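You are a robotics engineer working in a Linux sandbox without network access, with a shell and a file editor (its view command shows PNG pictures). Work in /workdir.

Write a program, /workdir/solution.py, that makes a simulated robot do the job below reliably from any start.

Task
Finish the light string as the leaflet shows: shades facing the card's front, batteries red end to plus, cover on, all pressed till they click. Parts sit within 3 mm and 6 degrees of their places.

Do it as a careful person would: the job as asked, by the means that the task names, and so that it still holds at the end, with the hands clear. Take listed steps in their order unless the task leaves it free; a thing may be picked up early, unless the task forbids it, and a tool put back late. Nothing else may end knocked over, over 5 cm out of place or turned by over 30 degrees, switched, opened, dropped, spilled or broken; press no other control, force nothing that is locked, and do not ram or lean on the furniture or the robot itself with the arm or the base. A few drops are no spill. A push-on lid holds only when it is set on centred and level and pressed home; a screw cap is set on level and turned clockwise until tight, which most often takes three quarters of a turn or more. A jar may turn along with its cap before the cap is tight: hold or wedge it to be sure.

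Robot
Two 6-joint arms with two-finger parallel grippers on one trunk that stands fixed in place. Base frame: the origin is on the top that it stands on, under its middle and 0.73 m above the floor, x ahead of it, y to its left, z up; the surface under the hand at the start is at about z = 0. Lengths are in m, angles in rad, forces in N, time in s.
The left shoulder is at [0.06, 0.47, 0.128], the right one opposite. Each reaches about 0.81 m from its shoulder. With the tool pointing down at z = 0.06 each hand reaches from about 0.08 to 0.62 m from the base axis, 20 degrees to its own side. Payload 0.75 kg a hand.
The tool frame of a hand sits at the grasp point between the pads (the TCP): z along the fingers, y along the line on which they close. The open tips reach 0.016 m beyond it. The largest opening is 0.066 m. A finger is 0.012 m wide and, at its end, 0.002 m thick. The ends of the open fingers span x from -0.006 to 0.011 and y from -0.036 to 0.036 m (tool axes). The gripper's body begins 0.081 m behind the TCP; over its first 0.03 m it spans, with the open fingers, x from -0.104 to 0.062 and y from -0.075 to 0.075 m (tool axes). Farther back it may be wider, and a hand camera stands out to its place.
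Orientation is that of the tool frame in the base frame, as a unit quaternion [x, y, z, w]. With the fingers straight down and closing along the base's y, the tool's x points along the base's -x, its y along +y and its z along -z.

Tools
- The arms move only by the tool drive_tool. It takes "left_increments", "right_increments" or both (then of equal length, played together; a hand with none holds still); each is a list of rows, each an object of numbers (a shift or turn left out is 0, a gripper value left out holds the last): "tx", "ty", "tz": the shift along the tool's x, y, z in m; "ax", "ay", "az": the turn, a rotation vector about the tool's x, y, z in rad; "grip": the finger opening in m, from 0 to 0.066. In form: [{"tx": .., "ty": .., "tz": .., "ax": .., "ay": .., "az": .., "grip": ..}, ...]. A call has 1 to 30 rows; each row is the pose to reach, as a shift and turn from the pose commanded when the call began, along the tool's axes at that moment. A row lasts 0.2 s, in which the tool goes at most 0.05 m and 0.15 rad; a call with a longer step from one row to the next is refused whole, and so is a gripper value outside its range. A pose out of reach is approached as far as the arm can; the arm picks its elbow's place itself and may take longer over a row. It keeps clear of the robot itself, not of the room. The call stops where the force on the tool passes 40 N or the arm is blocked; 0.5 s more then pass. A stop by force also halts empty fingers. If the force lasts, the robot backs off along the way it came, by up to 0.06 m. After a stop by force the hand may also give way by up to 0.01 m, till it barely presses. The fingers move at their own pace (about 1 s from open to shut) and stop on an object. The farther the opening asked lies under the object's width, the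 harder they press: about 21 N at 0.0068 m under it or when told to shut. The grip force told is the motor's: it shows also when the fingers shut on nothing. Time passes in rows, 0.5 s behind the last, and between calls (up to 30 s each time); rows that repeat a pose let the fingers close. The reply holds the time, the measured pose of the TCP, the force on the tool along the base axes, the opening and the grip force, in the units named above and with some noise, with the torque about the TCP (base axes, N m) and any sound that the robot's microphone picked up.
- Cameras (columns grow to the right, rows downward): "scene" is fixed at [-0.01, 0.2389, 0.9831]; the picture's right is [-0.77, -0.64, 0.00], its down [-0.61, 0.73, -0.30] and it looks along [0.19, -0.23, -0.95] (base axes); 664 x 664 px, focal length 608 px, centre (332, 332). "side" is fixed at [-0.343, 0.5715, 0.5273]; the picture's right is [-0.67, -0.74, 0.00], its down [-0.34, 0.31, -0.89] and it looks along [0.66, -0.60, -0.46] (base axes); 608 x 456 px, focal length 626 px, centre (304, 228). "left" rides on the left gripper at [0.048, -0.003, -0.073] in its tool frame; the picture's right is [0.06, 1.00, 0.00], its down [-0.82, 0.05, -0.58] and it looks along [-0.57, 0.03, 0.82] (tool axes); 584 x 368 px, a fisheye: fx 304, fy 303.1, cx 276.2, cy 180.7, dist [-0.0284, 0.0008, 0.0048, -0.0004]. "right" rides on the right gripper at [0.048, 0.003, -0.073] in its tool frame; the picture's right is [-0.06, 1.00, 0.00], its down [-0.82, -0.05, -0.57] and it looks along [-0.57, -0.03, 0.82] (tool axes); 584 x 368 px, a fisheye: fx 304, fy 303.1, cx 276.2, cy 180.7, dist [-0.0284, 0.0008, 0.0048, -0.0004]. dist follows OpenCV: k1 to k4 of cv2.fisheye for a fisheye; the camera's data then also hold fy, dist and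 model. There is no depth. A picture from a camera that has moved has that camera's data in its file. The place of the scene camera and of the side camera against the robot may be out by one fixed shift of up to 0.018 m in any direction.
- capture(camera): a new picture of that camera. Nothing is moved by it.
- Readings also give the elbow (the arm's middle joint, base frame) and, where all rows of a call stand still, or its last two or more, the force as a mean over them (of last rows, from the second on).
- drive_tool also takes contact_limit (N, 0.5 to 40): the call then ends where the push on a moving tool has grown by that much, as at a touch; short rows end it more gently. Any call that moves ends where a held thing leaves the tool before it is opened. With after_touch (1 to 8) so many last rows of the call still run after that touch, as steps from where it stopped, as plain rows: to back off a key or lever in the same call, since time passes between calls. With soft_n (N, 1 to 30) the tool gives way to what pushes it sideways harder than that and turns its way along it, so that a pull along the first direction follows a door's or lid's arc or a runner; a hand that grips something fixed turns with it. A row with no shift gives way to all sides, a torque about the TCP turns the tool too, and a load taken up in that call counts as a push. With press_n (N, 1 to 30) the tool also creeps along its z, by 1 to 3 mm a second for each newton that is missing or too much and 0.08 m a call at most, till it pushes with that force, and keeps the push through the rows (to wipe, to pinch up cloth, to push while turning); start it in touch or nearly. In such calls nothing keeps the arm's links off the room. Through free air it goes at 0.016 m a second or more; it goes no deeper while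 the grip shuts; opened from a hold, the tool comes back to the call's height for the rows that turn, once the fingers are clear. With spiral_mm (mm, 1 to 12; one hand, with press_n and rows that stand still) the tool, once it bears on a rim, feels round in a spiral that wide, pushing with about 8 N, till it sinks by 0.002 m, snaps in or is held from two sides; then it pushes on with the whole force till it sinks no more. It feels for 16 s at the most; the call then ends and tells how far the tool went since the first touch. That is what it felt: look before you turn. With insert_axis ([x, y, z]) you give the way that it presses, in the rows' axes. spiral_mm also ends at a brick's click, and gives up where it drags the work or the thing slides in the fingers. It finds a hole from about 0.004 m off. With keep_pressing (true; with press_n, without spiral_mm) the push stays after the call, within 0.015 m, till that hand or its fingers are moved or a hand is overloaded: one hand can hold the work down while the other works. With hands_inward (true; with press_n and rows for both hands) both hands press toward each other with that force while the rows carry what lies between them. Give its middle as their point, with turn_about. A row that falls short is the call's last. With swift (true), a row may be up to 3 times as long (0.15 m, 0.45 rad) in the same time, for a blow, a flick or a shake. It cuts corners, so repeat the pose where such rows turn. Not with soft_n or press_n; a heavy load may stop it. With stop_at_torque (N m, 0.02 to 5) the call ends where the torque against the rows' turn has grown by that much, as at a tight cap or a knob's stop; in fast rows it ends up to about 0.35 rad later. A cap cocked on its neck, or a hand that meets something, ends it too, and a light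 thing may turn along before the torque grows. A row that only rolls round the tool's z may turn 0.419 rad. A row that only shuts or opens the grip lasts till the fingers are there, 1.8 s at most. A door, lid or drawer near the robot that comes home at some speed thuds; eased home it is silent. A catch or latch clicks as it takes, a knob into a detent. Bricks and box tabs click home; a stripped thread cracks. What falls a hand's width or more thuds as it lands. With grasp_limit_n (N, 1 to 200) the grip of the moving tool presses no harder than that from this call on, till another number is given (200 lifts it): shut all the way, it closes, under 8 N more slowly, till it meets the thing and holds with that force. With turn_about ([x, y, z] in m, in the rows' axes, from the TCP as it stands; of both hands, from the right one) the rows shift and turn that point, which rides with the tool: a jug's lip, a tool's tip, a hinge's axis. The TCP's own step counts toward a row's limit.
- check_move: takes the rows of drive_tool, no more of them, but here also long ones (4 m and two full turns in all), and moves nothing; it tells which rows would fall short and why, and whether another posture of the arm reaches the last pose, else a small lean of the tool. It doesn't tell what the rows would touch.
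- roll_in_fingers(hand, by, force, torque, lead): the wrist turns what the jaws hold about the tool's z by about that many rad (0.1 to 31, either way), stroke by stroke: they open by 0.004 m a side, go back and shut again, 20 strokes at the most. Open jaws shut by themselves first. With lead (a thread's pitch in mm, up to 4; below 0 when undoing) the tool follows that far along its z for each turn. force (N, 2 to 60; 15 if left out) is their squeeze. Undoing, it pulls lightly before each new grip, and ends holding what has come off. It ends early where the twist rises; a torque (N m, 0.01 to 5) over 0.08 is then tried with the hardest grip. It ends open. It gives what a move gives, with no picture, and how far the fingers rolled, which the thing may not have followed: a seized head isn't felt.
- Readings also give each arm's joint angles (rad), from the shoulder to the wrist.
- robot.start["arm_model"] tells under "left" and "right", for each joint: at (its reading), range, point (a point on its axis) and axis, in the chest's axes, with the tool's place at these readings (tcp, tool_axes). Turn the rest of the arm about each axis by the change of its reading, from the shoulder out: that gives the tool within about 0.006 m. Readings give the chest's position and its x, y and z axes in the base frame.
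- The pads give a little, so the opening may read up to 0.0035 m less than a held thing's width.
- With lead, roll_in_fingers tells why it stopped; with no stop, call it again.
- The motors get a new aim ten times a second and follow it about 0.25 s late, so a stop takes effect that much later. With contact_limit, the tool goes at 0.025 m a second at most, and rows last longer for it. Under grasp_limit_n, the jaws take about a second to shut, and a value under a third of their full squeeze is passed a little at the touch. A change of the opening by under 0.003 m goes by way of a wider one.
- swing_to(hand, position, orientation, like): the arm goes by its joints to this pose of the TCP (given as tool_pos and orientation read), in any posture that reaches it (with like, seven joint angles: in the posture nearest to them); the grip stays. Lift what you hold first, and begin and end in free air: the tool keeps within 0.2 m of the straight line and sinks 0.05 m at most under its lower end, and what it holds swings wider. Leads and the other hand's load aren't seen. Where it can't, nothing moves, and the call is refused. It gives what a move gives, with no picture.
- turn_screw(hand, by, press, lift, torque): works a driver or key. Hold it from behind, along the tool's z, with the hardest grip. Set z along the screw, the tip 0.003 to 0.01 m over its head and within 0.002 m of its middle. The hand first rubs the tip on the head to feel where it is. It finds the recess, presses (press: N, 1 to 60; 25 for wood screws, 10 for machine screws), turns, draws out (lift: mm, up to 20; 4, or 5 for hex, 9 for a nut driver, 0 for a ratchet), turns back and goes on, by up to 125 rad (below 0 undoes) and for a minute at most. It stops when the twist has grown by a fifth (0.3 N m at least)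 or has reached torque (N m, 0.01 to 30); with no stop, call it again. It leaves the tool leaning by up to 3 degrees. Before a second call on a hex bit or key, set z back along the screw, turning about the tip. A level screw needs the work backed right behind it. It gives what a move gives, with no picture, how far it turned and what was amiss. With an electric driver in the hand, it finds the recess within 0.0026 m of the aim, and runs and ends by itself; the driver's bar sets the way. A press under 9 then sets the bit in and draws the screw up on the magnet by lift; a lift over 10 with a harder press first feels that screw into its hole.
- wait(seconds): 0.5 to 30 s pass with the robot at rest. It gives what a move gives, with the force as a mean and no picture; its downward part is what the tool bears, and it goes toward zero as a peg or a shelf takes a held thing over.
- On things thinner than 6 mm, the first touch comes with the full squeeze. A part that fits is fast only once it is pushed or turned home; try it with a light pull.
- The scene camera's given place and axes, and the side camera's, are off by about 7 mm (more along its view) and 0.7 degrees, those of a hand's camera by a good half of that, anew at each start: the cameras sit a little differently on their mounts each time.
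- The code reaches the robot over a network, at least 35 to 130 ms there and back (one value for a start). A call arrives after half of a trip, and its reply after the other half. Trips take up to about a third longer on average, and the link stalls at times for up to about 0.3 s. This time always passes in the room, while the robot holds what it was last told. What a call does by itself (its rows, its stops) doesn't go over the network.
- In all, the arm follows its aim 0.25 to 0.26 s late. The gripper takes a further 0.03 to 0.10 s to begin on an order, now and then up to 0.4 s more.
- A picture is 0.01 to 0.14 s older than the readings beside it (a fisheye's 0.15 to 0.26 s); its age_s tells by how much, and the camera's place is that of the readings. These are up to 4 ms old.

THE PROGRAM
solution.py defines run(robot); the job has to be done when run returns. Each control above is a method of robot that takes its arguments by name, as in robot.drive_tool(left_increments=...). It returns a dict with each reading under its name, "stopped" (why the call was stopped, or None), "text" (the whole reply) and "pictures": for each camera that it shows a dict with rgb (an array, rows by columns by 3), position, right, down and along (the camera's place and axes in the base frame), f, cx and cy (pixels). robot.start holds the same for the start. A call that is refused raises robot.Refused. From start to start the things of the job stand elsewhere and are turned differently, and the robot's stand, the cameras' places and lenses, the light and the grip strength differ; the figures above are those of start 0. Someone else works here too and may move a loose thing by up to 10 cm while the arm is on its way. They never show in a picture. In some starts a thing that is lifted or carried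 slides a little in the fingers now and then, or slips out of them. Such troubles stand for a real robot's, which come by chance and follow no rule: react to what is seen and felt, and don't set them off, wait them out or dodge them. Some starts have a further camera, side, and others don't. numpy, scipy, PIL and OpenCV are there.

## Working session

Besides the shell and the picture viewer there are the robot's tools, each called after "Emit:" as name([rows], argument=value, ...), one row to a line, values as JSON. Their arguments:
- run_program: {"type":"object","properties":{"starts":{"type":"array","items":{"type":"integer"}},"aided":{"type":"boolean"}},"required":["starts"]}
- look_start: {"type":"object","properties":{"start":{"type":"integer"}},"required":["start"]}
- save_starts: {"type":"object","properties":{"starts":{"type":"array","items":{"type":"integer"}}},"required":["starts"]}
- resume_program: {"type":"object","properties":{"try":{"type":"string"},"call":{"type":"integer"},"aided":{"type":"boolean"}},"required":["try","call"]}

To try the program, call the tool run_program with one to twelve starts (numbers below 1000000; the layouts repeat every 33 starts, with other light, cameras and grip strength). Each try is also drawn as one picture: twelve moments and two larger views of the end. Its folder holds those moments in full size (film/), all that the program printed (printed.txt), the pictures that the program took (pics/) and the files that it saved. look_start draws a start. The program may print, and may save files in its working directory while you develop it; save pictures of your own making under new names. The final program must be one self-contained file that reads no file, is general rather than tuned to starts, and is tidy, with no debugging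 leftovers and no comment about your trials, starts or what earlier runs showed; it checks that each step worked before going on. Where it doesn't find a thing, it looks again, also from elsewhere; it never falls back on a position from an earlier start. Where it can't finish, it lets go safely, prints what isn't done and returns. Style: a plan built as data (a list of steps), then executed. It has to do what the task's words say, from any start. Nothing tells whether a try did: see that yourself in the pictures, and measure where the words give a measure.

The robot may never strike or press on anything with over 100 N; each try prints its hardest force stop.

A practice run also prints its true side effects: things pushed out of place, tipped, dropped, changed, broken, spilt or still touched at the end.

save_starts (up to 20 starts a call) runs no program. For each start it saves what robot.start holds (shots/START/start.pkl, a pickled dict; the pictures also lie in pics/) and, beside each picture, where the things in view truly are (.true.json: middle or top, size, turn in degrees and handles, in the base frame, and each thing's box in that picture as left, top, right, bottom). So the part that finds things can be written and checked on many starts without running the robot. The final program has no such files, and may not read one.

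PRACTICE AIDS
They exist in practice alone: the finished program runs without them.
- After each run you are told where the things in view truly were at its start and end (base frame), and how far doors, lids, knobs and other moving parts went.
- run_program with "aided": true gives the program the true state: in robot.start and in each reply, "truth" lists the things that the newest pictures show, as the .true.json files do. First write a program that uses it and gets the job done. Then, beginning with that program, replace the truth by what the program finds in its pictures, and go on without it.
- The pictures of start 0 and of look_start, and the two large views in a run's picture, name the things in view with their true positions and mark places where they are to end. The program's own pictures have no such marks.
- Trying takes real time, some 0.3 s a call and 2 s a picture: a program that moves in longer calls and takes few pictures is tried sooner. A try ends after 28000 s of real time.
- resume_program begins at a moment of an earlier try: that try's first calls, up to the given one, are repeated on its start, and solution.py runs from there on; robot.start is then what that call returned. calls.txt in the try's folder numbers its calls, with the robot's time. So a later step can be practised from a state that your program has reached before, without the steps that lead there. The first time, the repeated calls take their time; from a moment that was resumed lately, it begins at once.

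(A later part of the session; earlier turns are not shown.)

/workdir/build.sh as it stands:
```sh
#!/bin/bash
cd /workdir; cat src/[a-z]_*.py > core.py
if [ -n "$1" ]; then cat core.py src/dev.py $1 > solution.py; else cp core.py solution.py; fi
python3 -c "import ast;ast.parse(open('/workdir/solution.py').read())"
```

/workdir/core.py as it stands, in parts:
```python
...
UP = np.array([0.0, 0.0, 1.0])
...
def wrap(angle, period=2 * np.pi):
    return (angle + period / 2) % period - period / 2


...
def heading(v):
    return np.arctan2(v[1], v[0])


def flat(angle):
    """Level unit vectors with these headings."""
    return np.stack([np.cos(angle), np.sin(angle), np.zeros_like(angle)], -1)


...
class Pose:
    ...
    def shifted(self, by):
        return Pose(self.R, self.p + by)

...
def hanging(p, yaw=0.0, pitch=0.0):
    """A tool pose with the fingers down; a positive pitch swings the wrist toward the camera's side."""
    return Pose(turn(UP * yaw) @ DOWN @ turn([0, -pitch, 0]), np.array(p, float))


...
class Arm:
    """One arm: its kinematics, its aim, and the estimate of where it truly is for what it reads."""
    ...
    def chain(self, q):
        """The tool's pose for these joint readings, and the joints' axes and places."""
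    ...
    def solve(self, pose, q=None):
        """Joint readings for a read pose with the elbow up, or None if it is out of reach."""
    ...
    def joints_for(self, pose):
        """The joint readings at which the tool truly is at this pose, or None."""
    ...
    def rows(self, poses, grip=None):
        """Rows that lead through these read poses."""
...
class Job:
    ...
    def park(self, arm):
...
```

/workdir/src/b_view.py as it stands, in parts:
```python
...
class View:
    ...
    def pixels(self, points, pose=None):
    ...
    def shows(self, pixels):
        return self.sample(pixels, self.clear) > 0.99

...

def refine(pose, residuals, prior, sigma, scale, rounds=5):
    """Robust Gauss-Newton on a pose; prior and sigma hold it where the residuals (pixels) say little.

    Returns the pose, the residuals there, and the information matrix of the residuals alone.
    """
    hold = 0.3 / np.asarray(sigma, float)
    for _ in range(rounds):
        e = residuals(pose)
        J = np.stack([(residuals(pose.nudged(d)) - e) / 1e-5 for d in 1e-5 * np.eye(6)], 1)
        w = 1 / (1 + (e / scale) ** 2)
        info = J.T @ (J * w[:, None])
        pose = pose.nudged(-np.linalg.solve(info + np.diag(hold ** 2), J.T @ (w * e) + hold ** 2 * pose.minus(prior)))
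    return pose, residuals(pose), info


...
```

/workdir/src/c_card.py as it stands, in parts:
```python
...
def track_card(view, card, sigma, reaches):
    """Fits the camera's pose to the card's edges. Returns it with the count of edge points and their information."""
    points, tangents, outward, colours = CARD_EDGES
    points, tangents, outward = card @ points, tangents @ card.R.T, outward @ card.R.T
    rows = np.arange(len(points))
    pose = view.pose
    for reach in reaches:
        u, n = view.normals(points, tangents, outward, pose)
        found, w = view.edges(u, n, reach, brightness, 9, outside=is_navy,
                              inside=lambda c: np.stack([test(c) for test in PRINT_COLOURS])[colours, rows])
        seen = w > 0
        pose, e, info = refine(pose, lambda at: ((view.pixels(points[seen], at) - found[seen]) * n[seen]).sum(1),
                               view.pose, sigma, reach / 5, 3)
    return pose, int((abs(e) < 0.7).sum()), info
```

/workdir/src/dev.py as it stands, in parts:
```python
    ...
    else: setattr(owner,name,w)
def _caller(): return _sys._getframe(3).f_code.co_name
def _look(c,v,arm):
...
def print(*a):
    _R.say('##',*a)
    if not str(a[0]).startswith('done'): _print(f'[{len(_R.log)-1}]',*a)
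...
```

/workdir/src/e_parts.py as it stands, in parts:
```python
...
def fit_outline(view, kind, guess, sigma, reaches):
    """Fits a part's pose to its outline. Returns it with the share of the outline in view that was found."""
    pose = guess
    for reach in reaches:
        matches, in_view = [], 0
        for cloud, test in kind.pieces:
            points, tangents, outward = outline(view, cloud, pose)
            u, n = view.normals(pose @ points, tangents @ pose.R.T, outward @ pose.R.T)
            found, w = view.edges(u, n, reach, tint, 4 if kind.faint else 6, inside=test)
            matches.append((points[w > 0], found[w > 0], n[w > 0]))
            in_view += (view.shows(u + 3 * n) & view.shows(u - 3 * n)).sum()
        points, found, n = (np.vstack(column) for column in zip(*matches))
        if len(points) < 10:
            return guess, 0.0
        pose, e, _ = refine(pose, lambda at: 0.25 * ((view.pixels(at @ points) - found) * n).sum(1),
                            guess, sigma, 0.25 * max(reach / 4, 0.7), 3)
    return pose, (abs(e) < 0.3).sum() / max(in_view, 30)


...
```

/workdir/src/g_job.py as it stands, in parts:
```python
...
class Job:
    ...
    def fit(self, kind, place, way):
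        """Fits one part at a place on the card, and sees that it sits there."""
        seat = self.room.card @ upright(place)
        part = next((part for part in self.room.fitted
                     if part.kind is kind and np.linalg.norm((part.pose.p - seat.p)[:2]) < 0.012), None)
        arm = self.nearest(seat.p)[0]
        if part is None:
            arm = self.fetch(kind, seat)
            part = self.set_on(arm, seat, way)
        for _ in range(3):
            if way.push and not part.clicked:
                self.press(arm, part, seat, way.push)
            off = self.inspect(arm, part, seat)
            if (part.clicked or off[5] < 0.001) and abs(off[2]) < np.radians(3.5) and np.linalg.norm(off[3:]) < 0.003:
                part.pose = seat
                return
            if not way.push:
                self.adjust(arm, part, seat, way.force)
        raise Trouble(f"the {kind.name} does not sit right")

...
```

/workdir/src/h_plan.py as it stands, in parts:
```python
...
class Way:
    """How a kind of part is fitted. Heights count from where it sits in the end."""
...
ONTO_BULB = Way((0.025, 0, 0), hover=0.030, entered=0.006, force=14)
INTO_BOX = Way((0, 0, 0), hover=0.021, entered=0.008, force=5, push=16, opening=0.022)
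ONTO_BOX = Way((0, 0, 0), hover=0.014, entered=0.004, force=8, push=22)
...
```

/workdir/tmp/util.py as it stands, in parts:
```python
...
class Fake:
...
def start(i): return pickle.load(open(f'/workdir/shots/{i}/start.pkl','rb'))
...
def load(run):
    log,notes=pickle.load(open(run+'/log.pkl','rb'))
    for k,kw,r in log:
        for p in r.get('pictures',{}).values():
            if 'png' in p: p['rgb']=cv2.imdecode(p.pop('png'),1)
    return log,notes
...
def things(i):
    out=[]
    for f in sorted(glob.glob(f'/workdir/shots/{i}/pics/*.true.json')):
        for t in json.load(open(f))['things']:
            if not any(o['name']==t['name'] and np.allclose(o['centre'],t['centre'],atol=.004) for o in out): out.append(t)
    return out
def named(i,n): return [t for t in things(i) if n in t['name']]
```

View /workdir/tmp/a.png

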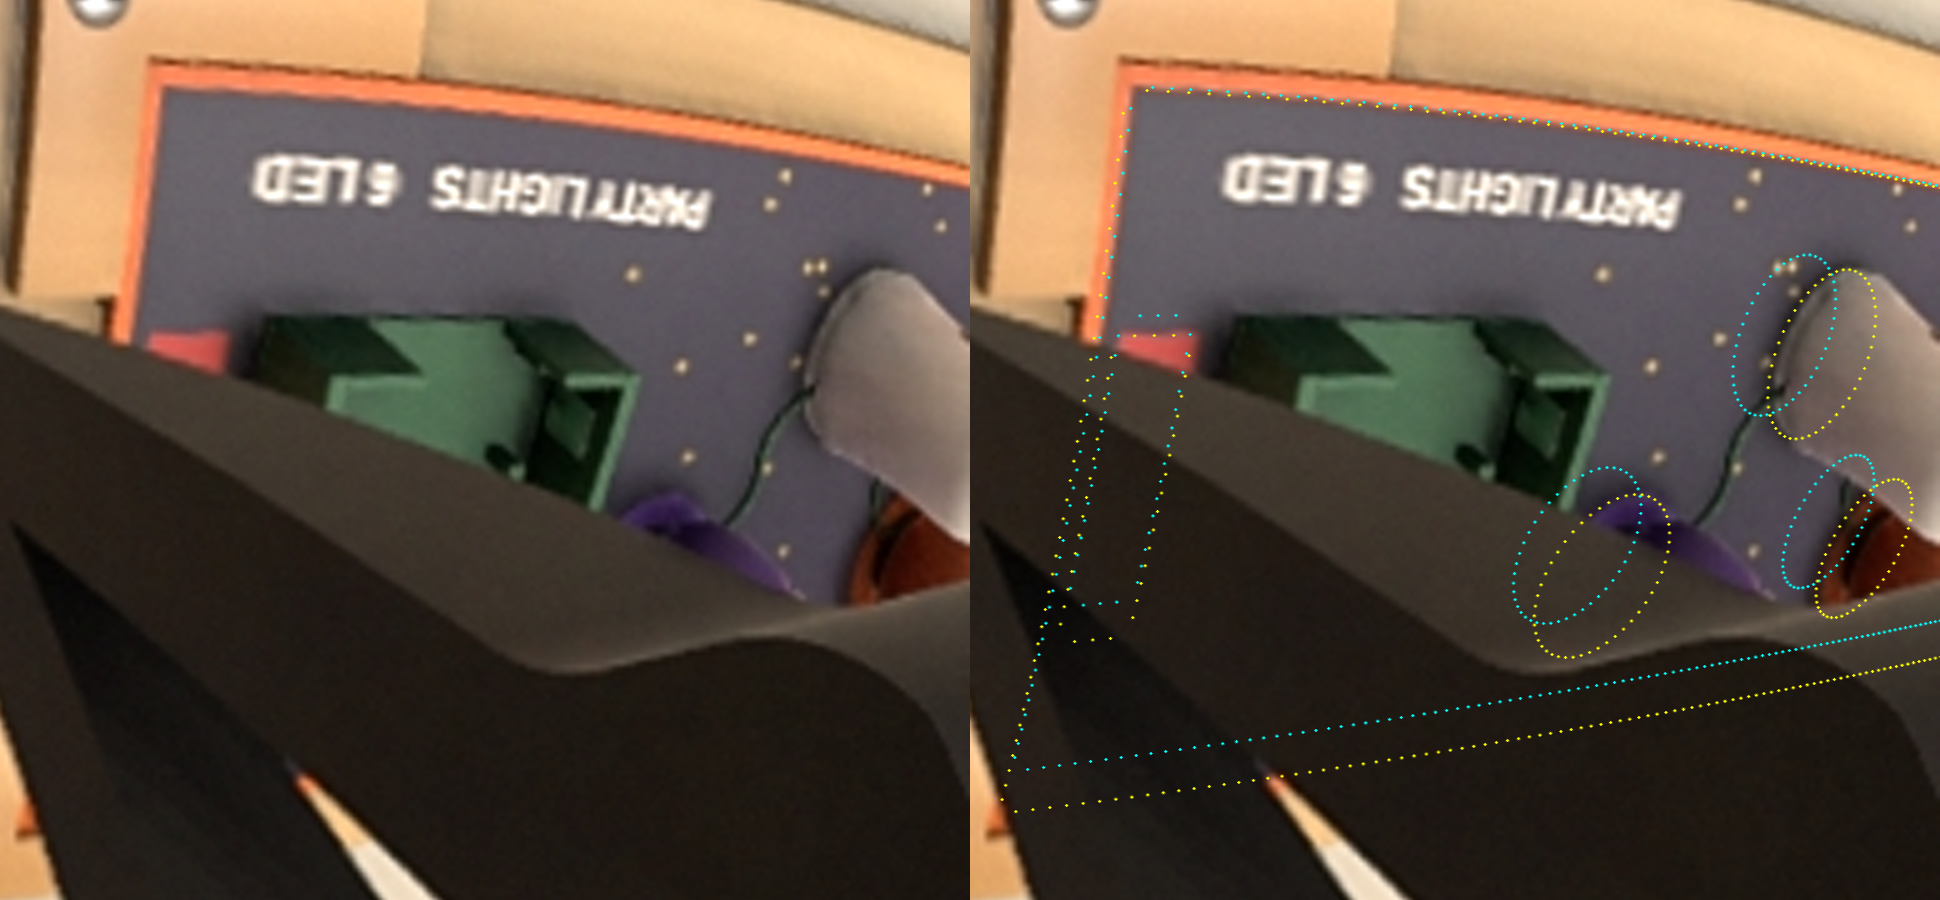

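```bash
cd /workdir && python3 - <<'EOF'
def sub(p,*pairs):
    p='/workdir/src/'+p;s=open(p).read()
    for a,b in zip(pairs[::2],pairs[1::2]):
        assert a in s,(p,a);s=s.replace(a,b)
    open(p,'w').write(s)
sub('b_view.py','''def refine(pose, residuals, prior, sigma, scale, rounds=5):
    """Robust Gauss-Newton on a pose; prior and sigma hold it where the residuals (pixels) say little.
''','''def refine(pose, residuals, prior, sigma, scale, rounds=5):
    """Robust Gauss-Newton on a pose; prior and sigma hold it where the residuals (pixels, about scale) say little.
''','hold = 0.3 / np.asarray(sigma, float)','hold = scale / np.asarray(sigma, float)')
sub('c_card.py','seen = w > 0','seen = (w > 0) & view.shows(u - 2 * n)')
sub('e_parts.py','''lambda at: 0.25 * ((view.pixels(at @ points) - found) * n).sum(1),
                            guess, sigma, 0.25 * max(reach / 4, 0.7), 3)''','''lambda at: ((view.pixels(at @ points) - found) * n).sum(1),
                            guess, sigma, max(reach / 4, 1.0), 3)''','(abs(e) < 0.3).sum()','(abs(e) < 1.2).sum()')
sub('h_plan.py','Way((0, 0, 0)','Way((0, -0.03, 0)','0.0055]','0.0045]')
sub('g_job.py','''            if (part.clicked or off[5] < 0.001) and abs(off[2]) < np.radians(3.5) and np.linalg.norm(off[3:]) < 0.003:''','''            home = off[5] < (0.004 if part.clicked else 0.001) and np.linalg.norm(off[3:5]) < 0.004
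            if home and abs(off[2]) < np.radians(3.5):''')
EOF
cat > tmp/sub.py <<'EOF'
def sub(p,*pairs):
    p='/workdir/src/'+p;s=open(p).read()
    for a,b in zip(pairs[::2],pairs[1::2]):
        assert a in s,(p,a);s=s.replace(a,b)
    open(p,'w').write(s)
EOF
sed -i "s/def _caller(): return _sys._getframe(3).f_code.co_name/def _caller(): return _sys._getframe(3).f_code.co_name.replace('<genexpr>','locate')/" src/dev.py
./build.sh exp/none.py
```

```text
(no output)
```

Emit:
run_program(starts=[1,2,3,4])

```text
start 1: the program ran to its end; ended at 359 s after 265 calls; force stops 0; side effects: none; picture: runs/011_start1/film.png
truly, at the start (base frame, m): pumpkin shade middle [0.146, 0.265, 0.02], turned -43.0 degrees; ghost shade middle [0.21, -0.197, 0.022], turned -134.0 degrees; cauldron shade middle [0.177, 0.36, 0.017], turned -145.0 degrees; pumpkin shade middle [0.307, -0.327, 0.02], turned -57.0 degrees; ghost shade middle [0.319, 0.349, 0.022], turned 9.0 degrees; cauldron shade middle [0.413, 0.227, 0.017], turned 30.0 degrees; battery middle [0.287, -0.237, 0.011], turned -90.0 degrees; battery middle [0.327, -0.237, 0.011], turned -90.0 degrees; battery cover middle [0.177, -0.312, 0.011], turned -90.0 degrees; light string card middle [0.275, 0.04, 0.024], turned -90.0 degrees; leaflet middle [0.541, -0.091, 0.133], turned -97.0 degrees; ball of twine middle [0.248, 0.487, 0.036], turned -96.0 degrees
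truly, at the end (base frame, m): pumpkin shade middle [0.253, 0.2, 0.036], turned -90.0 degrees; ghost shade middle [0.254, 0.016, 0.038], turned -90.0 degrees; cauldron shade middle [0.177, 0.36, 0.017], turned -145.0 degrees; pumpkin shade middle [0.297, 0.062, 0.036], turned -90.0 degrees; ghost shade middle [0.297, 0.154, 0.038], turned -90.0 degrees; cauldron shade middle [0.413, 0.227, 0.017], turned 30.0 degrees; battery middle [0.287, -0.237, 0.011], turned -90.0 degrees; battery middle [0.327, -0.237, 0.011], turned -90.0 degrees; battery cover middle [0.177, -0.312, 0.011], turned -90.0 degrees; ball of twine middle [0.248, 0.487, 0.036], turned -96.0 degrees; leaflet middle [0.541, -0.091, 0.133], turned -97.0 degrees
[240] fit a cauldron on bulb 3: the left hand was stopped: out of reach
[247] fit a cauldron on bulb 3: the left hand was stopped: out of reach
[254] fit a cauldron on bulb 3: the left hand was stopped: out of reach
[261] fit a cauldron on bulb 3: the left hand was stopped: out of reach
[265] NOT DONE: fit a cauldron on bulb 3
[265] NOT DONE: fit a cauldron on bulb 6
[265] NOT DONE: fit the rear battery
[265] NOT DONE: fit the front battery
[265] NOT DONE: fit the cover
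calls 266 pics 37 cpu 9

start 2: the program ran to its end; ended at 392 s after 301 calls; force stops 0; side effects: none; picture: runs/011_start2/film.png
truly, at the start (base frame, m): pumpkin shade middle [0.109, 0.184, 0.02], turned -67.0 degrees; ghost shade middle [0.177, -0.17, 0.022], turned -92.0 degrees; cauldron shade middle [0.144, 0.299, 0.017], turned -124.0 degrees; pumpkin shade middle [0.385, -0.305, 0.02], turned -139.0 degrees; ghost shade middle [0.347, 0.28, 0.022], turned -68.0 degrees; cauldron shade middle [0.409, 0.266, 0.017], turned -99.0 degrees; battery middle [0.287, -0.287, 0.011], turned -90.0 degrees; battery middle [0.326, -0.282, 0.011], turned -90.0 degrees; battery cover middle [0.17, -0.382, 0.011], turned -90.0 degrees; light string card middle [0.275, -0.01, 0.024], turned -90.0 degrees; leaflet middle [0.607, -0.002, 0.133], turned -89.0 degrees; ball of twine middle [0.296, 0.409, 0.036], turned -95.0 degrees
truly, at the end (base frame, m): pumpkin shade middle [0.254, 0.15, 0.036], turned -89.0 degrees; ghost shade middle [0.254, -0.034, 0.038], turned -90.0 degrees; cauldron shade middle [0.254, 0.058, 0.033], turned -124.0 degrees; pumpkin shade middle [0.298, 0.012, 0.036], turned -90.0 degrees; ghost shade middle [0.298, 0.104, 0.038], turned -90.0 degrees; cauldron shade middle [0.139, 0.014, 0.017], turned -98.0 degrees; battery middle [0.287, -0.287, 0.011], turned -90.0 degrees; battery middle [0.326, -0.282, 0.011], turned -90.0 degrees; battery cover middle [0.17, -0.382, 0.011], turned -90.0 degrees; ball of twine middle [0.296, 0.409, 0.036], turned -95.0 degrees
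[292] fit a cauldron on bulb 6: the cauldron cannot be gripped where it is
[294] fit a cauldron on bulb 6: the cauldron cannot be gripped where it is
[296] fit a cauldron on bulb 6: the cauldron cannot be gripped where it is
[298] fit a cauldron on bulb 6: the cauldron cannot be gripped where it is
[301] NOT DONE: fit a cauldron on bulb 6
[301] NOT DONE: fit the rear battery
[301] NOT DONE: fit the front battery
[301] NOT DONE: fit the cover
calls 302 pics 33 cpu 14

start 3: the program ran to its end; ended at 480 s after 352 calls; force stops 0; side effects: none; picture: runs/011_start3/film.png
truly, at the start (base frame, m): pumpkin shade middle [0.112, 0.116, 0.02], turned -97.0 degrees; ghost shade middle [0.177, -0.238, 0.022], turned -6.0 degrees; cauldron shade middle [0.171, 0.228, 0.017], turned -170.0 degrees; pumpkin shade middle [0.209, -0.311, 0.02], turned 18.0 degrees; ghost shade middle [0.305, 0.278, 0.022], turned -62.0 degrees; cauldron shade middle [0.235, 0.251, 0.017], turned -60.0 degrees; battery middle [0.287, -0.287, 0.011], turned -90.0 degrees; battery middle [0.327, -0.287, 0.011], turned -90.0 degrees; battery cover middle [0.197, -0.444, 0.011], turned -177.0 degrees; leaflet middle [0.52, 0.019, 0.133], turned -94.0 degrees; light string card middle [0.275, -0.01, 0.024], turned -90.0 degrees; ball of twine middle [0.204, 0.41, 0.036], turned -80.0 degrees
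truly, at the end (base frame, m): pumpkin shade middle [0.253, 0.15, 0.036], turned -90.0 degrees; ghost shade middle [0.253, -0.034, 0.038], turned -90.0 degrees; cauldron shade middle [0.253, 0.058, 0.033], turned -154.0 degrees; pumpkin shade middle [0.297, 0.012, 0.036], turned -90.0 degrees; ghost shade middle [0.297, 0.104, 0.038], turned -90.0 degrees; cauldron shade middle [0.126, 0.005, 0.017], turned -59.0 degrees; battery middle [0.287, -0.287, 0.011], turned -90.0 degrees; battery middle [0.327, -0.287, 0.011], turned -90.0 degrees; battery cover middle [0.197, -0.444, 0.011], turned -177.0 degrees; ball of twine middle [0.204, 0.41, 0.036], turned -80.0 degrees
[343] fit a cauldron on bulb 6: the cauldron cannot be gripped where it is
[345] fit a cauldron on bulb 6: the cauldron cannot be gripped where it is
[347] fit a cauldron on bulb 6: the cauldron cannot be gripped where it is
[349] fit a cauldron on bulb 6: the cauldron cannot be gripped where it is
[352] NOT DONE: fit a cauldron on bulb 6
[352] NOT DONE: fit the rear battery
[352] NOT DONE: fit the front battery
[352] NOT DONE: fit the cover
calls 353 pics 40 cpu 16

start 4: the program ran to its end; ended at 279 s after 154 calls; force stops 0; side effects: none; picture: runs/011_start4/film.png
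truly, at the start (base frame, m): pumpkin shade middle [0.131, 0.246, 0.02], turned 102.0 degrees; ghost shade middle [0.164, -0.095, 0.022], turned -54.0 degrees; cauldron shade middle [0.167, 0.359, 0.017], turned -86.0 degrees; pumpkin shade middle [0.406, -0.252, 0.02], turned -149.0 degrees; ghost shade middle [0.297, 0.364, 0.022], turned -29.0 degrees; cauldron shade middle [0.259, 0.297, 0.017], turned -124.0 degrees; battery middle [0.287, -0.237, 0.011], turned -90.0 degrees; battery middle [0.327, -0.247, 0.011], turned -81.0 degrees; battery cover middle [0.118, -0.323, 0.011], turned -95.0 degrees; light string card middle [0.275, 0.04, 0.024], turned -90.0 degrees; leaflet middle [0.526, 0.113, 0.133], turned -88.0 degrees; ball of twine middle [0.236, 0.464, 0.036], turned -104.0 degrees
truly, at the end (base frame, m): pumpkin shade middle [0.253, 0.2, 0.036], turned -90.0 degrees; ghost shade middle [0.164, -0.095, 0.022], turned -54.0 degrees; cauldron shade middle [0.167, 0.359, 0.017], turned -86.0 degrees; pumpkin shade middle [0.061, -0.06, 0.02], turned -90.0 degrees; ghost shade middle [0.297, 0.364, 0.022], turned -29.0 degrees; cauldron shade middle [0.259, 0.297, 0.017], turned -124.0 degrees; battery middle [0.287, -0.237, 0.011], turned -90.0 degrees; battery middle [0.327, -0.247, 0.011], turned -81.0 degrees; battery cover middle [0.118, -0.323, 0.011], turned -95.0 degrees; ball of twine middle [0.236, 0.464, 0.036], turned -104.0 degrees; leaflet middle [0.526, 0.113, 0.133], turned -88.0 degrees
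[95] fit a pumpkin on bulb 4: the right hand was stopped: out of reach
[113] fit a pumpkin on bulb 4: the right hand was stopped: out of reach
[131] fit a pumpkin on bulb 4: the right hand was stopped: out of reach
[149] fit a pumpkin on bulb 4: the right hand was stopped: out of reach
[154] NOT DONE: fit a pumpkin on bulb 4
[154] NOT DONE: fit a ghost on bulb 2
[154] NOT DONE: fit a ghost on bulb 5
[154] NOT DONE: fit a cauldron on bulb 3
[154] NOT DONE: fit a cauldron on bulb 6
[154] NOT DONE: fit the rear battery
[154] NOT DONE: fit the front battery
[154] NOT DONE: fit the cover
calls 155 pics 41 cpu 12
```

```bash
cd /workdir && for s in 1; do echo == $s; grep -n "" runs/011_start$s/trace.txt | awk -F'[][]' '$2>=232 && $2<=241' | cut -c1-420; done; for s in 2 3; do echo == $s; head -5 runs/011_start$s/trace.txt | cut -c1-500; grep -B8 -m1 "cannot be gripped" runs/011_start$s/trace.txt | cut -c1-250; done; echo == 4; head -3 runs/011_start4/trace.txt | cut -c1-500; awk -F'[][]' '$2>=70 && $2<=115' runs/011_start4/trace.txt | cut -c1-420
```

```text
== 1
126:[233]    card 198 [0.5 1.1 0.1 0.2 0.6 0.4]
127:[233]    fit inspect ghost share 0.76 moved [ 3.  36.8 28.7 -1.9  0.1 -0.1] at [253.5   9.3  15.9]
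128:[233]    face shown 0.92 turn -1.7 yaw -0.2
129:[233] INSPECT [ 0.   0.  -0.2 -1.9  0.1 -0.1]
130:[233] ## done: fit a ghost on bulb 5
131:[233] STUDY left cauldron [181.5 353.1   0. ] yaw 0.0
132:[236]    card 53 [-1.6 -4.1  0.4 -2.7  1.7  1.4]
133:[236]    fit locate cauldron share 0.83 moved [ 1.  -1.9  4.1  1.6  1.1 -1.6] at [179.2 354.3  -1.6]
134:[236] PICK left cauldron [179.2 354.3  -1.6] yaw 0.2 [179.2 354.3  -1.6] yaw 0.2 [ 3.2  0.  23. ] yaw 0.0 
135:[238]    card 0 [0. 0. 0. 0. 0. 0.]
136:[238]    fit locate cauldron share 0.94 moved [ 1.  -5.1  2.   0.3  0.6  0.7] at [179.4 354.9  -1. ]
137:[240]     ["left hand out of reach, approached as far as the arm can: row 2 (row 2: the arm would meet the robot's body; short by 0.013 m and 0.0 rad)"]
138:[240] ## fit a cauldron on bulb 3: the left hand was stopped: out of reach
139:[240] RECOVER
== 2
[3]    card 557 [ -4.9 -10.2  19.3  -2.2  -1.2 -13.4]
[3] leaflet [513.5  -7.    0. ] yaw 0.0 0.97
[3] stock [('pum', 0.96, [112.0, 191.0]), ('pum', 0.92, [378.0, -303.0]), ('pum', 0.51, [-136.0, 71.0]), ('pum', 0.47, [-162.0, 29.0]), ('gho', 0.93, [354.0, 285.0]), ('gho', 0.65, [172.0, -161.0]), ('cau', 1.0, [414.0, 267.0]), ('cau', 0.97, [148.0, 305.0]), ('bat', 0.98, [282.0, -283.0]), ('bat', 0.96, [320.0, -279.0]), ('cov', 1.0, [162.0, -375.0])]
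[3] fingers right True [-1.8  4.2 -1.1  7.5  1.4 -5.1]
[5]    card 340 [-35.7 -17.  -28.6 -15.1   2.2  16.2]
[269]    card 0 [0. 0. 0. 0. 0. 0.]
[269]    fit locate cauldron share 0.88 moved [-0.1 -3.8 10.4 -0.4  0.8  1.3] at [413.  270.2  -0.2]
[280]   grip 0 -> 0.0367
[281] SET_DOWN left right
[283]    fit measure_load cauldron share 0.85 moved [  1.3 -27.5  -0.1  -0.7   0.1   0.3] at [ 2.5  0.1 23.3]
[283]    card 36 [-2.1 -3.1 -3.5  0.9  1.4 -0.9]
[289]   lower False left -3.3 miss [ 0.3 -1.2  3.3] z [31.3 27.9 25.5 22.6 22.3] Fz [1.2 1.3 1.9 1.6 9.5]
[291]   grip 0.0507 -> 0.0503
[292] ## fit a cauldron on bulb 6: the cauldron cannot be gripped where it is
== 3
[3]    card 470 [ -4.9 -18.9   3.7 -23.2   5.8 -13.9]
[3] leaflet [421.1  24.4   0. ] yaw -6.0 0.98
[3] stock [('pum', 0.96, [199.0, -314.0]), ('pum', 0.55, [109.0, 110.0]), ('pum', 0.46, [-119.0, 82.0]), ('pum', 0.45, [-117.0, -232.0]), ('gho', 0.9, [299.0, 276.0]), ('gho', 0.77, [167.0, -240.0]), ('cau', 0.98, [163.0, 222.0]), ('cau', 0.98, [227.0, 246.0]), ('bat', 0.94, [317.0, -292.0]), ('bat', 0.93, [277.0, -292.0]), ('cov', 0.99, [185.0, -448.0])]
[3] fingers right True [-6.1  1.3 -3.2  2.2 -0.1  0.5]
[5]    card 268 [ 3.1 20.1 -2.   5.   0.5 -0.2]
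[326]    card 66 [-1.9  7.3 -3.7  1.1  0.7  0.6]
[326]    fit locate cauldron share 0.83 moved [-0.3 -1.9  3.9  1.2  0.3  0.4] at [226.6 248.6  -0.3]
[331]   grip 0 -> 0.0361
[332] SET_DOWN left right
[334]    fit measure_load cauldron share 0.69 moved [ -0.3 -51.2   0.   -2.8   0.    2.2] at [ 0.4  0.  25.2]
[334]    card 67 [-4.   2.4 -3.5 -0.   0.9  1.3]
[340]   lower False left -3.4 miss [ 0.4 -2.2  3.4] z [31.6 28.8 25.6 23.6 22.5] Fz [2.4 1.4 2.7 1.3 8.1]
[342]   grip 0.0501 -> 0.0498
[343] ## fit a cauldron on bulb 6: the cauldron cannot be gripped where it is
== 4
[3]    card 452 [ -3.8  -9.5  -6.   -4.    4.9 -14.5]
[3] leaflet [434.1 120.6   0. ] yaw 0.0 1.00
[3] stock [('pum', 0.88, [408.0, -249.0]), ('pum', 0.88, [128.0, 249.0]), ('gho', 0.84, [298.0, 369.0]), ('gho', 0.78, [166.0, -93.0]), ('cau', 0.88, [164.0, 361.0]), ('cau', 0.8, [258.0, 299.0]), ('bat', 0.77, [290.0, -237.0]), ('bat', 0.7, [332.0, -245.0]), ('cov', 0.99, [120.0, -317.0])]
[73]   lower False left 1.1 miss [-0.6 -0.3 -1.1] z [26.4 23.5 21.  20.8] Fz [0.9 1.5 2.2 7.6]
[75]   grip 0.0523 -> 0.0523
[76] PICK left pumpkin [120.5   0.3   1.1] yaw -0.6 [120.5   0.3   1.1] yaw -0.6 [ 3.2  0.  23. ] yaw 0.0 
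[79]    card 163 [-5.1 -1.3  0.2 -0.1  0.5  1.4]
[79]    fit locate pumpkin share 0.00 moved [0. 0. 0. 0. 0. 0.] at [120.5   0.3   1.1]
[80] STUDY right pumpkin [120.5   0.3   1.1] yaw -0.6
[83]    card 210 [ 1.7 -3.   1.5 -1.1 -1.5 -1.3]
[83]    fit locate pumpkin share 0.87 moved [ 1.4  0.2 50.7  0.3  1.9 -3.2] at [ 62.8 -59.8  -2.1]
[83]    face shown 0.00 turn -61.3 yaw -59.0
[86]    card 0 [0. 0. 0. 0. 0. 0.]
[86]    fit locate pumpkin share 0.82 moved [-0.4  1.2 -8.1  3.1  1.9  1.5] at [ 65.8 -57.9  -0.7]
[86]    face shown -0.00 turn 16.0 yaw 17.8
[88]    card 85 [-6.3  4.6 -3.2 -0.3  1.8  0.3]
[88]    fit locate pumpkin share 0.71 moved [ 0.7  0.8 -5.7 -1.2 -2.5  1.4] at [ 64.6 -60.4   0.7]
[88]    face shown 0.00 turn -30.0 yaw -28.5
[90]    card 27 [ 0.1 -0.3 -0.3  0.3  0.   0.1]
[90]    fit locate pumpkin share 0.75 moved [ 0.2  1.2 -1.8  0.7  1.5 -0.1] at [ 65.3 -58.9   0.6]
[90]    face shown 0.00 turn -45.8 yaw -44.4
[92]    card 52 [-1.3  0.1  0.5 -0.7  0.3  0.2]
[92]    fit locate pumpkin share 0.73 moved [ 1.   0.1 10.6 -2.1 -2.5  0.3] at [ 63.3 -61.4   0.9]
[92]    face shown 0.00 turn -36.3 yaw -34.3
[92] PICK right pumpkin [ 63.3 -61.4   0.9] yaw 2.0 [ 63.3 -61.4   0.9] yaw 2.0 [ 4.6  0.  22. ] yaw 0.0 
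[94]    card 96 [-1.7 -7.6  0.6 -0.3  0.8 -1.5]
[94]    fit locate pumpkin share 0.83 moved [ 0.  -1.2 -2.4 -0.9  2.4 -3.5] at [ 62.4 -59.   -2.6]
[95]     ["right hand out of reach, approached as far as the arm can: row 1 (row 1: the arm would meet the robot's body; short by 0.009 m and 0.0 rad)"]
[95] ## fit a pumpkin on bulb 4: the right hand was stopped: out of reach
[95] RECOVER
[98] STUDY right pumpkin [ 62.4 -59.   -2.6] yaw 1.9
[100]    card 159 [-9.2 -9.1 -0.1 -1.3 -1.1 -1.2]
[100]    fit locate pumpkin share 0.66 moved [ 0.9 -0.4 20.6 -0.6 -2.3  1.9] at [ 61.8 -61.3  -0.7]
[100]    face shown 0.27 turn -3.2 yaw -0.1
[102]    card 187 [ 6.3 -1.4  1.7 -0.7  0.5 -0.9]
[102]    fit locate pumpkin share 0.70 moved [  0.9  -0.6 -30.4   0.1  -0.9   0.1] at [ 61.8 -62.2  -0.5]
[102]    face shown 0.25 turn -1.9 yaw -0.6
[105]    card 0 [0. 0. 0. 0. 0. 0.]
[105]    fit locate pumpkin share 0.81 moved [ -0.5   1.3 -24.9   3.3   4.   -0.3] at [ 65.1 -58.2  -0.9]
[105]    face shown -0.00 turn 17.0 yaw 16.9
[107]    card 95 [-6.1  9.8 -4.1  0.9  1.8  1.8]
[107]    fit locate pumpkin share 0.68 moved [ 0.9  0.6 -1.5 -0.3 -2.3  0.7] at [ 64.8 -60.5  -0.1]
[107]    face shown 0.00 turn -31.1 yaw -31.3
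[109]    card 24 [ 0.3  0.  -0.8 -0.  -0.  -0. ]
[109]    fit locate pumpkin share 0.76 moved [  0.2   1.3 -10.2   0.7   1.6   0. ] at [ 65.5 -59.   -0.1]
[109]    face shown 0.00 turn -46.6 yaw -47.4
[109] PICK right pumpkin [ 65.5 -59.   -0.1] yaw -0.8 [ 65.5 -59.   -0.1] yaw -0.8 [ 4.6  0.  22. ] yaw 0.0 
[112]    card 87 [-0.1 -6.9 -2.6 -0.3  1.3 -1. ]
[112]    fit locate pumpkin share 0.86 moved [-0.7 -1.3 18.4 -3.  -0.1 -3. ] at [ 62.4 -59.   -3.1]
[113]     ["right hand out of reach, approached as far as the arm can: row 1 (row 1: the arm would meet the robot's body; short by 0.01 m and 0.017 rad)"]
[113] ## fit a pumpkin on bulb 4: the right hand was stopped: out of reach
[113] RECOVER
```

```bash
cd /workdir && cat > exp/cm.py <<'EOF'
def _run(robot):
    job=Job(robot)
    for a in job.arms: job.park(a)
    out=[]
    def test(arm,tag,p,yaw,pitch):
        lo=hanging([p[0],p[1],.02],yaw,pitch);hi=lo.shifted(UP*.14)
        q=arm.joints_for(hi);q2=arm.joints_for(lo)
        if q is None or q2 is None: out.append((arm.name,tag,p,yaw,pitch,None,None));return
        hub=arm.joints_for(hanging(arm.foot+.33*flat(arm.sense*q[0])+UP*.16,arm.sense*q[0]));hub2=np.r_[hub[:5],q[5]]
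        st=[hub]+[hub+(hub2-hub)*s for s in(.33,.67,1)]+[q]
        poses=[arm.chain(x)[0] for x in st]+[lo.shifted(UP*z) for z in(.11,.08,.06,.045,.03,.015,0)]
        r=robot.check_move(**{arm.name+'_increments':arm.rows(poses)})
        out.append((arm.name,tag,p,yaw,pitch,r['text'],{k:v for k,v in r.items() if k!='text'}))
    R=job.arms[1]
    for b in (.3,1.2):
      for r in (.12,.14,.16,.18,.20):
        for y in np.radians([0,45,90,135,170,-135,-90,-45]):
            for pitch in (0,-.45,.45):
                if b>1 and pitch: continue
                test(R,('base',b,r,y),R.foot+r*flat(np.array(b)),b+y,pitch)
    for b in (-.8,0.):
      for r in (.07,.085,.10,.12):
        for y in np.radians([0,45,90,135,170,-135,-90,-45]):
            for pitch in (0,-.45,.45):
                if b==0 and pitch: continue
                test(R,('mast',b,r,y),r*flat(np.array(b)),b+y,pitch)
    _pk.dump(out,open('cm.pkl','wb'))
EOF
./build.sh exp/cm.py
```

```text
(no output)
```

Emit:
run_program(starts=[4])

```text
start 4: the program ran to its end; ended at 26 s after 270 calls; force stops 0; side effects: none; picture: runs/012_start4/film.png
truly, at the start (base frame, m): pumpkin shade middle [0.131, 0.246, 0.02], turned 102.0 degrees; ghost shade middle [0.164, -0.095, 0.022], turned -54.0 degrees; cauldron shade middle [0.167, 0.359, 0.017], turned -86.0 degrees; pumpkin shade middle [0.406, -0.252, 0.02], turned -149.0 degrees; ghost shade middle [0.297, 0.364, 0.022], turned -29.0 degrees; cauldron shade middle [0.259, 0.297, 0.017], turned -124.0 degrees; battery middle [0.287, -0.237, 0.011], turned -90.0 degrees; battery middle [0.327, -0.247, 0.011], turned -81.0 degrees; battery cover middle [0.118, -0.323, 0.011], turned -95.0 degrees; light string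 card middle [0.275, 0.04, 0.024], turned -90.0 degrees; leaflet middle [0.526, 0.113, 0.133], turned -88.0 degrees; ball of twine middle [0.236, 0.464, 0.036], turned -104.0 degrees
truly, at the end (base frame, m): pumpkin shade middle [0.131, 0.246, 0.02], turned 102.0 degrees; ghost shade middle [0.164, -0.095, 0.022], turned -54.0 degrees; cauldron shade middle [0.167, 0.359, 0.017], turned -86.0 degrees; pumpkin shade middle [0.406, -0.252, 0.02], turned -149.0 degrees; ghost shade middle [0.297, 0.364, 0.022], turned -29.0 degrees; cauldron shade middle [0.259, 0.297, 0.017], turned -124.0 degrees; battery middle [0.287, -0.237, 0.011], turned -90.0 degrees; battery middle [0.327, -0.247, 0.011], turned -81.0 degrees; battery cover middle [0.118, -0.323, 0.011], turned -95.0 degrees; ball of twine middle [0.236, 0.464, 0.036], turned -104.0 degrees; leaflet middle [0.526, 0.113, 0.133], turned -88.0 degrees
calls 271 pics 0 cpu 3
```

```bash
cd /workdir && python3 - <<'EOF'
import pickle,glob,re,numpy as np
f=sorted(glob.glob('runs/*/cm.pkl'))[-1];o=pickle.load(open(f,'rb'))
seen=0
for x in o:
    if x[5] and 'short' in x[5] and seen<2: print(x[5],x[6]);seen+=1
print([ (x[5],x[6]) for x in o if x[5] and 'short by' not in x[5]][:1])
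Z=[None]*4+[.16,.13,.10,.08,.065,.05,.035,.02]
T={}
for a,tag,p,yaw,pitch,t,d in o:
    if t is None: s='  n/a'
    else:
        rows=[int(k) for k in re.findall(r'row (\d+):',t)]
        s='    .' if not rows else ' path' if min(rows)<5 else '%5.0f'%(Z[min(rows)-1]*1000)
    T.setdefault((tag[0],tag[1],pitch,tag[2]),[]).append(s)
print('yaw rel                       0   45   90  135  170 -135  -90  -45')
for k in sorted(T): print('%-5s b%4.1f pitch%5.2f r%.3f'%k,''.join(T[k]))
EOF
```

```text
right hand would fall short: row 8, 9, 10, 11, 12 (row 8: the arm would meet the robot's body; short by 0.017 m and 0.0 rad; no clear posture reaches the last pose from here; it does with the tool turned by [-0.471, 0.244, 0.0] rad about the base axes) {'stopped': None, 'right hand would fall short': "row 8, 9, 10, 11, 12 (row 8: the arm would meet the robot's body; short by 0.017 m and 0.0 rad; no clear posture reaches the last pose from here; it does with the tool turned by [-0.471, 0.244, 0.0] rad about the base axes)", 'pictures': {}}
right hand would fall short: row 8, 9, 10, 11, 12 (row 8: the arm would meet the robot's body; short by 0.016 m and 0.0 rad; another posture of the arm reaches the last pose) {'stopped': None, 'right hand would fall short': "row 8, 9, 10, 11, 12 (row 8: the arm would meet the robot's body; short by 0.016 m and 0.0 rad; another posture of the arm reaches the last pose)", 'pictures': {}}
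[('every row is in reach', {'stopped': None, 'every row is in reach': '', 'pictures': {}})]
yaw rel                       0   45   90  135  170 -135  -90  -45
base  b 0.3 pitch-0.45 r0.120    80   80  100  100 path  100   80  100
base  b 0.3 pitch-0.45 r0.140     .   80   80   80 path   80   80   80
base  b 0.3 pitch-0.45 r0.160     .    .   65   65 path   65   50    .
base  b 0.3 pitch-0.45 r0.180     .    .    .   50 path   50    .    .
base  b 0.3 pitch-0.45 r0.200     .    .    .    . path    .    .    .
base  b 0.3 pitch 0.00 r0.120    80   80  100  100 path   80  100   80
base  b 0.3 pitch 0.00 r0.140     .   80   80   65 path   80   80   80
base  b 0.3 pitch 0.00 r0.160     .   50   65   35 path   50   65   35
base  b 0.3 pitch 0.00 r0.180     .    .    .    . path    .    .    .
base  b 0.3 pitch 0.00 r0.200     .    .    .    . path    .    .    .
base  b 0.3 pitch 0.45 r0.120    80  100  100  100  n/a  100  100  100
base  b 0.3 pitch 0.45 r0.140    65   80   80   50  n/a   80  100   80
base  b 0.3 pitch 0.45 r0.160    35   65   50    .  n/a    .   65   65
base  b 0.3 pitch 0.45 r0.180    35   50    .    .  n/a    .    .   50
base  b 0.3 pitch 0.45 r0.200    20    .    .    .  n/a    .    .    .
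base  b 1.2 pitch 0.00 r0.120    65  100  100 path path  100  100   80
base  b 1.2 pitch 0.00 r0.140     .   65   80 path path   65   80   80
base  b 1.2 pitch 0.00 r0.160     .   35   50 path path   20   50   35
base  b 1.2 pitch 0.00 r0.180     .    .    . path path    .    .    .
base  b 1.2 pitch 0.00 r0.200     .    .    . path path    .    .    .
mast  b-0.8 pitch-0.45 r0.070     .   50   80  160  160  100 path  n/a
mast  b-0.8 pitch-0.45 r0.085     .   35   50  100  160   80 path  n/a
mast  b-0.8 pitch-0.45 r0.100     .    .   20   65  160   50 path  n/a
mast  b-0.8 pitch-0.45 r0.120     .    .    .    .  100    . path  n/a
mast  b-0.8 pitch 0.00 r0.070    35   50  100   50   80   50 path  n/a
mast  b-0.8 pitch 0.00 r0.085     .   35   50   35   80   20 path  n/a
mast  b-0.8 pitch 0.00 r0.100     .    .   20    .   50    . path  n/a
mast  b-0.8 pitch 0.00 r0.120     .    .    .    .    .    . path  n/a
mast  b-0.8 pitch 0.45 r0.070   130  100  100   50    . path path  n/a
mast  b-0.8 pitch 0.45 r0.085   100   65   50   20    . path path  n/a
mast  b-0.8 pitch 0.45 r0.100    80   50   20    .    . path path  n/a
mast  b-0.8 pitch 0.45 r0.120    35    .    .    .    . path path  n/a
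mast  b 0.0 pitch 0.00 r0.070    35   50   80   50  160 path  n/a   50
mast  b 0.0 pitch 0.00 r0.085     .   20   50   20  100 path  n/a   35
mast  b 0.0 pitch 0.00 r0.100     .    .   20    .   65 path  n/a    .
mast  b 0.0 pitch 0.00 r0.120     .    .    .    .    . path    .    .
```

```bash
cd /workdir; cat > tmp/q.py <<'EOF'
exec(open('/workdir/tmp/util.py').read())
for i in range(33):
    s=''
    for t in things(i):
        if 'shade' in t['name'] or 'batt' in t['name']:
            p=np.array(t['centre']);d=p[:2]-[.06,.47*np.sign(p[1])];r=np.linalg.norm(d)
            if r<.185: s+=f" {t['name'][-5:] if 'cover' in t['name'] else t['name'][:3]} r={r:.3f} b={np.degrees(heading(d)):.0f} rel={np.degrees(wrap(np.radians(t['yaw'])-heading(d),np.pi if 'cover' in t['name'] else 2*np.pi)):.0f};"
            if np.hypot(*p[:2])<.14: s+=f" {t['name'][:3]} mast {np.hypot(*p[:2]):.3f}"
    c=named(i,'card')
    print(i,c[0]['centre'][:2] if c else '',s)
EOF
python3 tmp/q.py
```

```text
0 [0.275, -0.01]  cover r=0.144 b=51 rel=26;
1 [0.275, 0.04]  cau r=0.161 b=-43 rel=-102;
2 [0.275, -0.01]  cover r=0.141 b=39 rel=51;
3 [0.275, -0.01]  cover r=0.139 b=11 rel=-8;
4 [0.275, 0.04]  cau r=0.154 b=-46 rel=-40; cover r=0.158 b=68 rel=17;
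5 [0.275, -0.01]  cover r=0.155 b=81 rel=46;
6 [0.225, -0.01]  cau r=0.178 b=-60 rel=-31; cover r=0.182 b=95 rel=34;
7 [0.275, -0.06]  cover r=0.150 b=28 rel=73;
8 [0.275, -0.01]  cau r=0.166 b=-57 rel=-16; cover r=0.160 b=68 rel=36;
9 [0.225, 0.04]  cau r=0.173 b=-86 rel=28; gho r=0.165 b=-39 rel=-32; cover r=0.160 b=62 rel=-30;
10 [0.275, -0.01] 
11 [0.275, -0.01] 
12   gho r=0.143 b=-24 rel=69; cover r=0.143 b=70 rel=8;
13 [0.275, -0.06]  cover r=0.138 b=65 rel=-61;
14 [0.275, -0.01]  cover r=0.184 b=20 rel=-79;
15 [0.225, 0.04]  cau r=0.149 b=-58 rel=-173;
16 [0.275, 0.04]  cover r=0.161 b=47 rel=82;
17 [0.275, -0.06]  cover r=0.145 b=4 rel=-55;
18 [0.225, 0.04]  cover r=0.172 b=70 rel=25;
19 [0.225, 0.04]  cau r=0.142 b=-54 rel=-27; gho r=0.177 b=-22 rel=-45; cover r=0.132 b=75 rel=78;
20 [0.225, 0.04]  cau r=0.158 b=-59 rel=-58; cover r=0.164 b=55 rel=42;
21 [0.275, -0.01]  cover r=0.167 b=12 rel=22;
22 [0.275, 0.04]  pum r=0.170 b=-68 rel=110; cover r=0.171 b=63 rel=-28;
23 [0.275, 0.04] 
24 [0.275, -0.01]  cau r=0.176 b=-55 rel=-35; cover r=0.150 b=41 rel=65;
25 [0.275, 0.04]  cau r=0.151 b=-55 rel=-23; cover r=0.164 b=55 rel=-14;
26 [0.275, -0.01]  cover r=0.151 b=27 rel=77;
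27 [0.275, 0.04]  cau r=0.144 b=-43 rel=-83; cover r=0.161 b=69 rel=12;
28 [0.275, -0.01]  cover r=0.160 b=32 rel=56;
29 [0.275, -0.01]  cover r=0.146 b=72 rel=16;
30 [0.275, -0.01]  cau r=0.180 b=-56 rel=-18; cover r=0.169 b=75 rel=68;
31   cau r=0.161 b=-86 rel=-70; pum r=0.138 b=51 rel=-157;
32 [0.275, -0.01]  cover r=0.134 b=65 rel=81;
```

```bash
cd /workdir && ./build.sh && cat > tmp/q.py <<'EOF'
exec(open('/workdir/tmp/util.py').read())
st=start(19);a=Arm(Fake(st),'right');print(a.limits.T,a.shoulder,a.sense)
for z in (.02,.07,.1,.14):
  print('z',z,end=' ')
  for r in (.14,.16,.2,.25,.3):
    for pitch in (0,-.45,-.6):
        q=a.solve(hanging(a.foot+r*flat(np.array(1.3))+UP*z,1.3,pitch));print('%.2f'%q[1],end=' ')
    print('|',end=' ')
  print()
print(named(19,'cover'))
print(np.round(a.model['point'],3),a.model['at'])
EOF
python3 tmp/q.py
```

```text
[[-3.05 -1.82  0.03 -3.05 -1.83 -3.05]
 [ 3.05  1.22  3.11  3.05  2.2   3.05]] [ 0.06 -0.47  0.13] 1.0
z 0.02 -0.46 -0.08 0.04 | -0.38 -0.02 0.09 | -0.23 0.09 0.19 | -0.07 0.21 0.31 | 0.07 0.34 0.44 | 
z 0.07 -0.62 -0.23 -0.11 | -0.53 -0.16 -0.05 | -0.37 -0.04 0.07 | -0.20 0.10 0.20 | -0.04 0.24 0.34 | 
z 0.1 -0.68 -0.30 -0.18 | -0.60 -0.23 -0.12 | -0.44 -0.10 0.00 | -0.26 0.05 0.15 | -0.09 0.20 0.29 | 
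z 0.14 -0.73 -0.37 -0.26 | -0.65 -0.30 -0.19 | -0.49 -0.17 -0.06 | -0.31 -0.01 0.09 | -0.15 0.15 0.24 | 
[{'name': 'battery cover', 'centre': [0.094, -0.342, 0.011], 'size': [0.063, 0.059, 0.021], 'yaw': -27.0, 'tilt': 0, 'foot_top_z': [0.0, 0.021]}]
[[ 0.06 -0.47 -0.05]
 [ 0.06 -0.47  0.  ]
 [ 0.06 -0.47  0.  ]
 [ 0.17 -0.25  0.19]
 [ 0.25 -0.08  0.25]
 [ 0.29  0.    0.28]
 [ 0.29 -0.    0.18]] [1.11771, 0.70564, 0.0, 0.54472, 0.00175, 1.91567, 1.10916]
```

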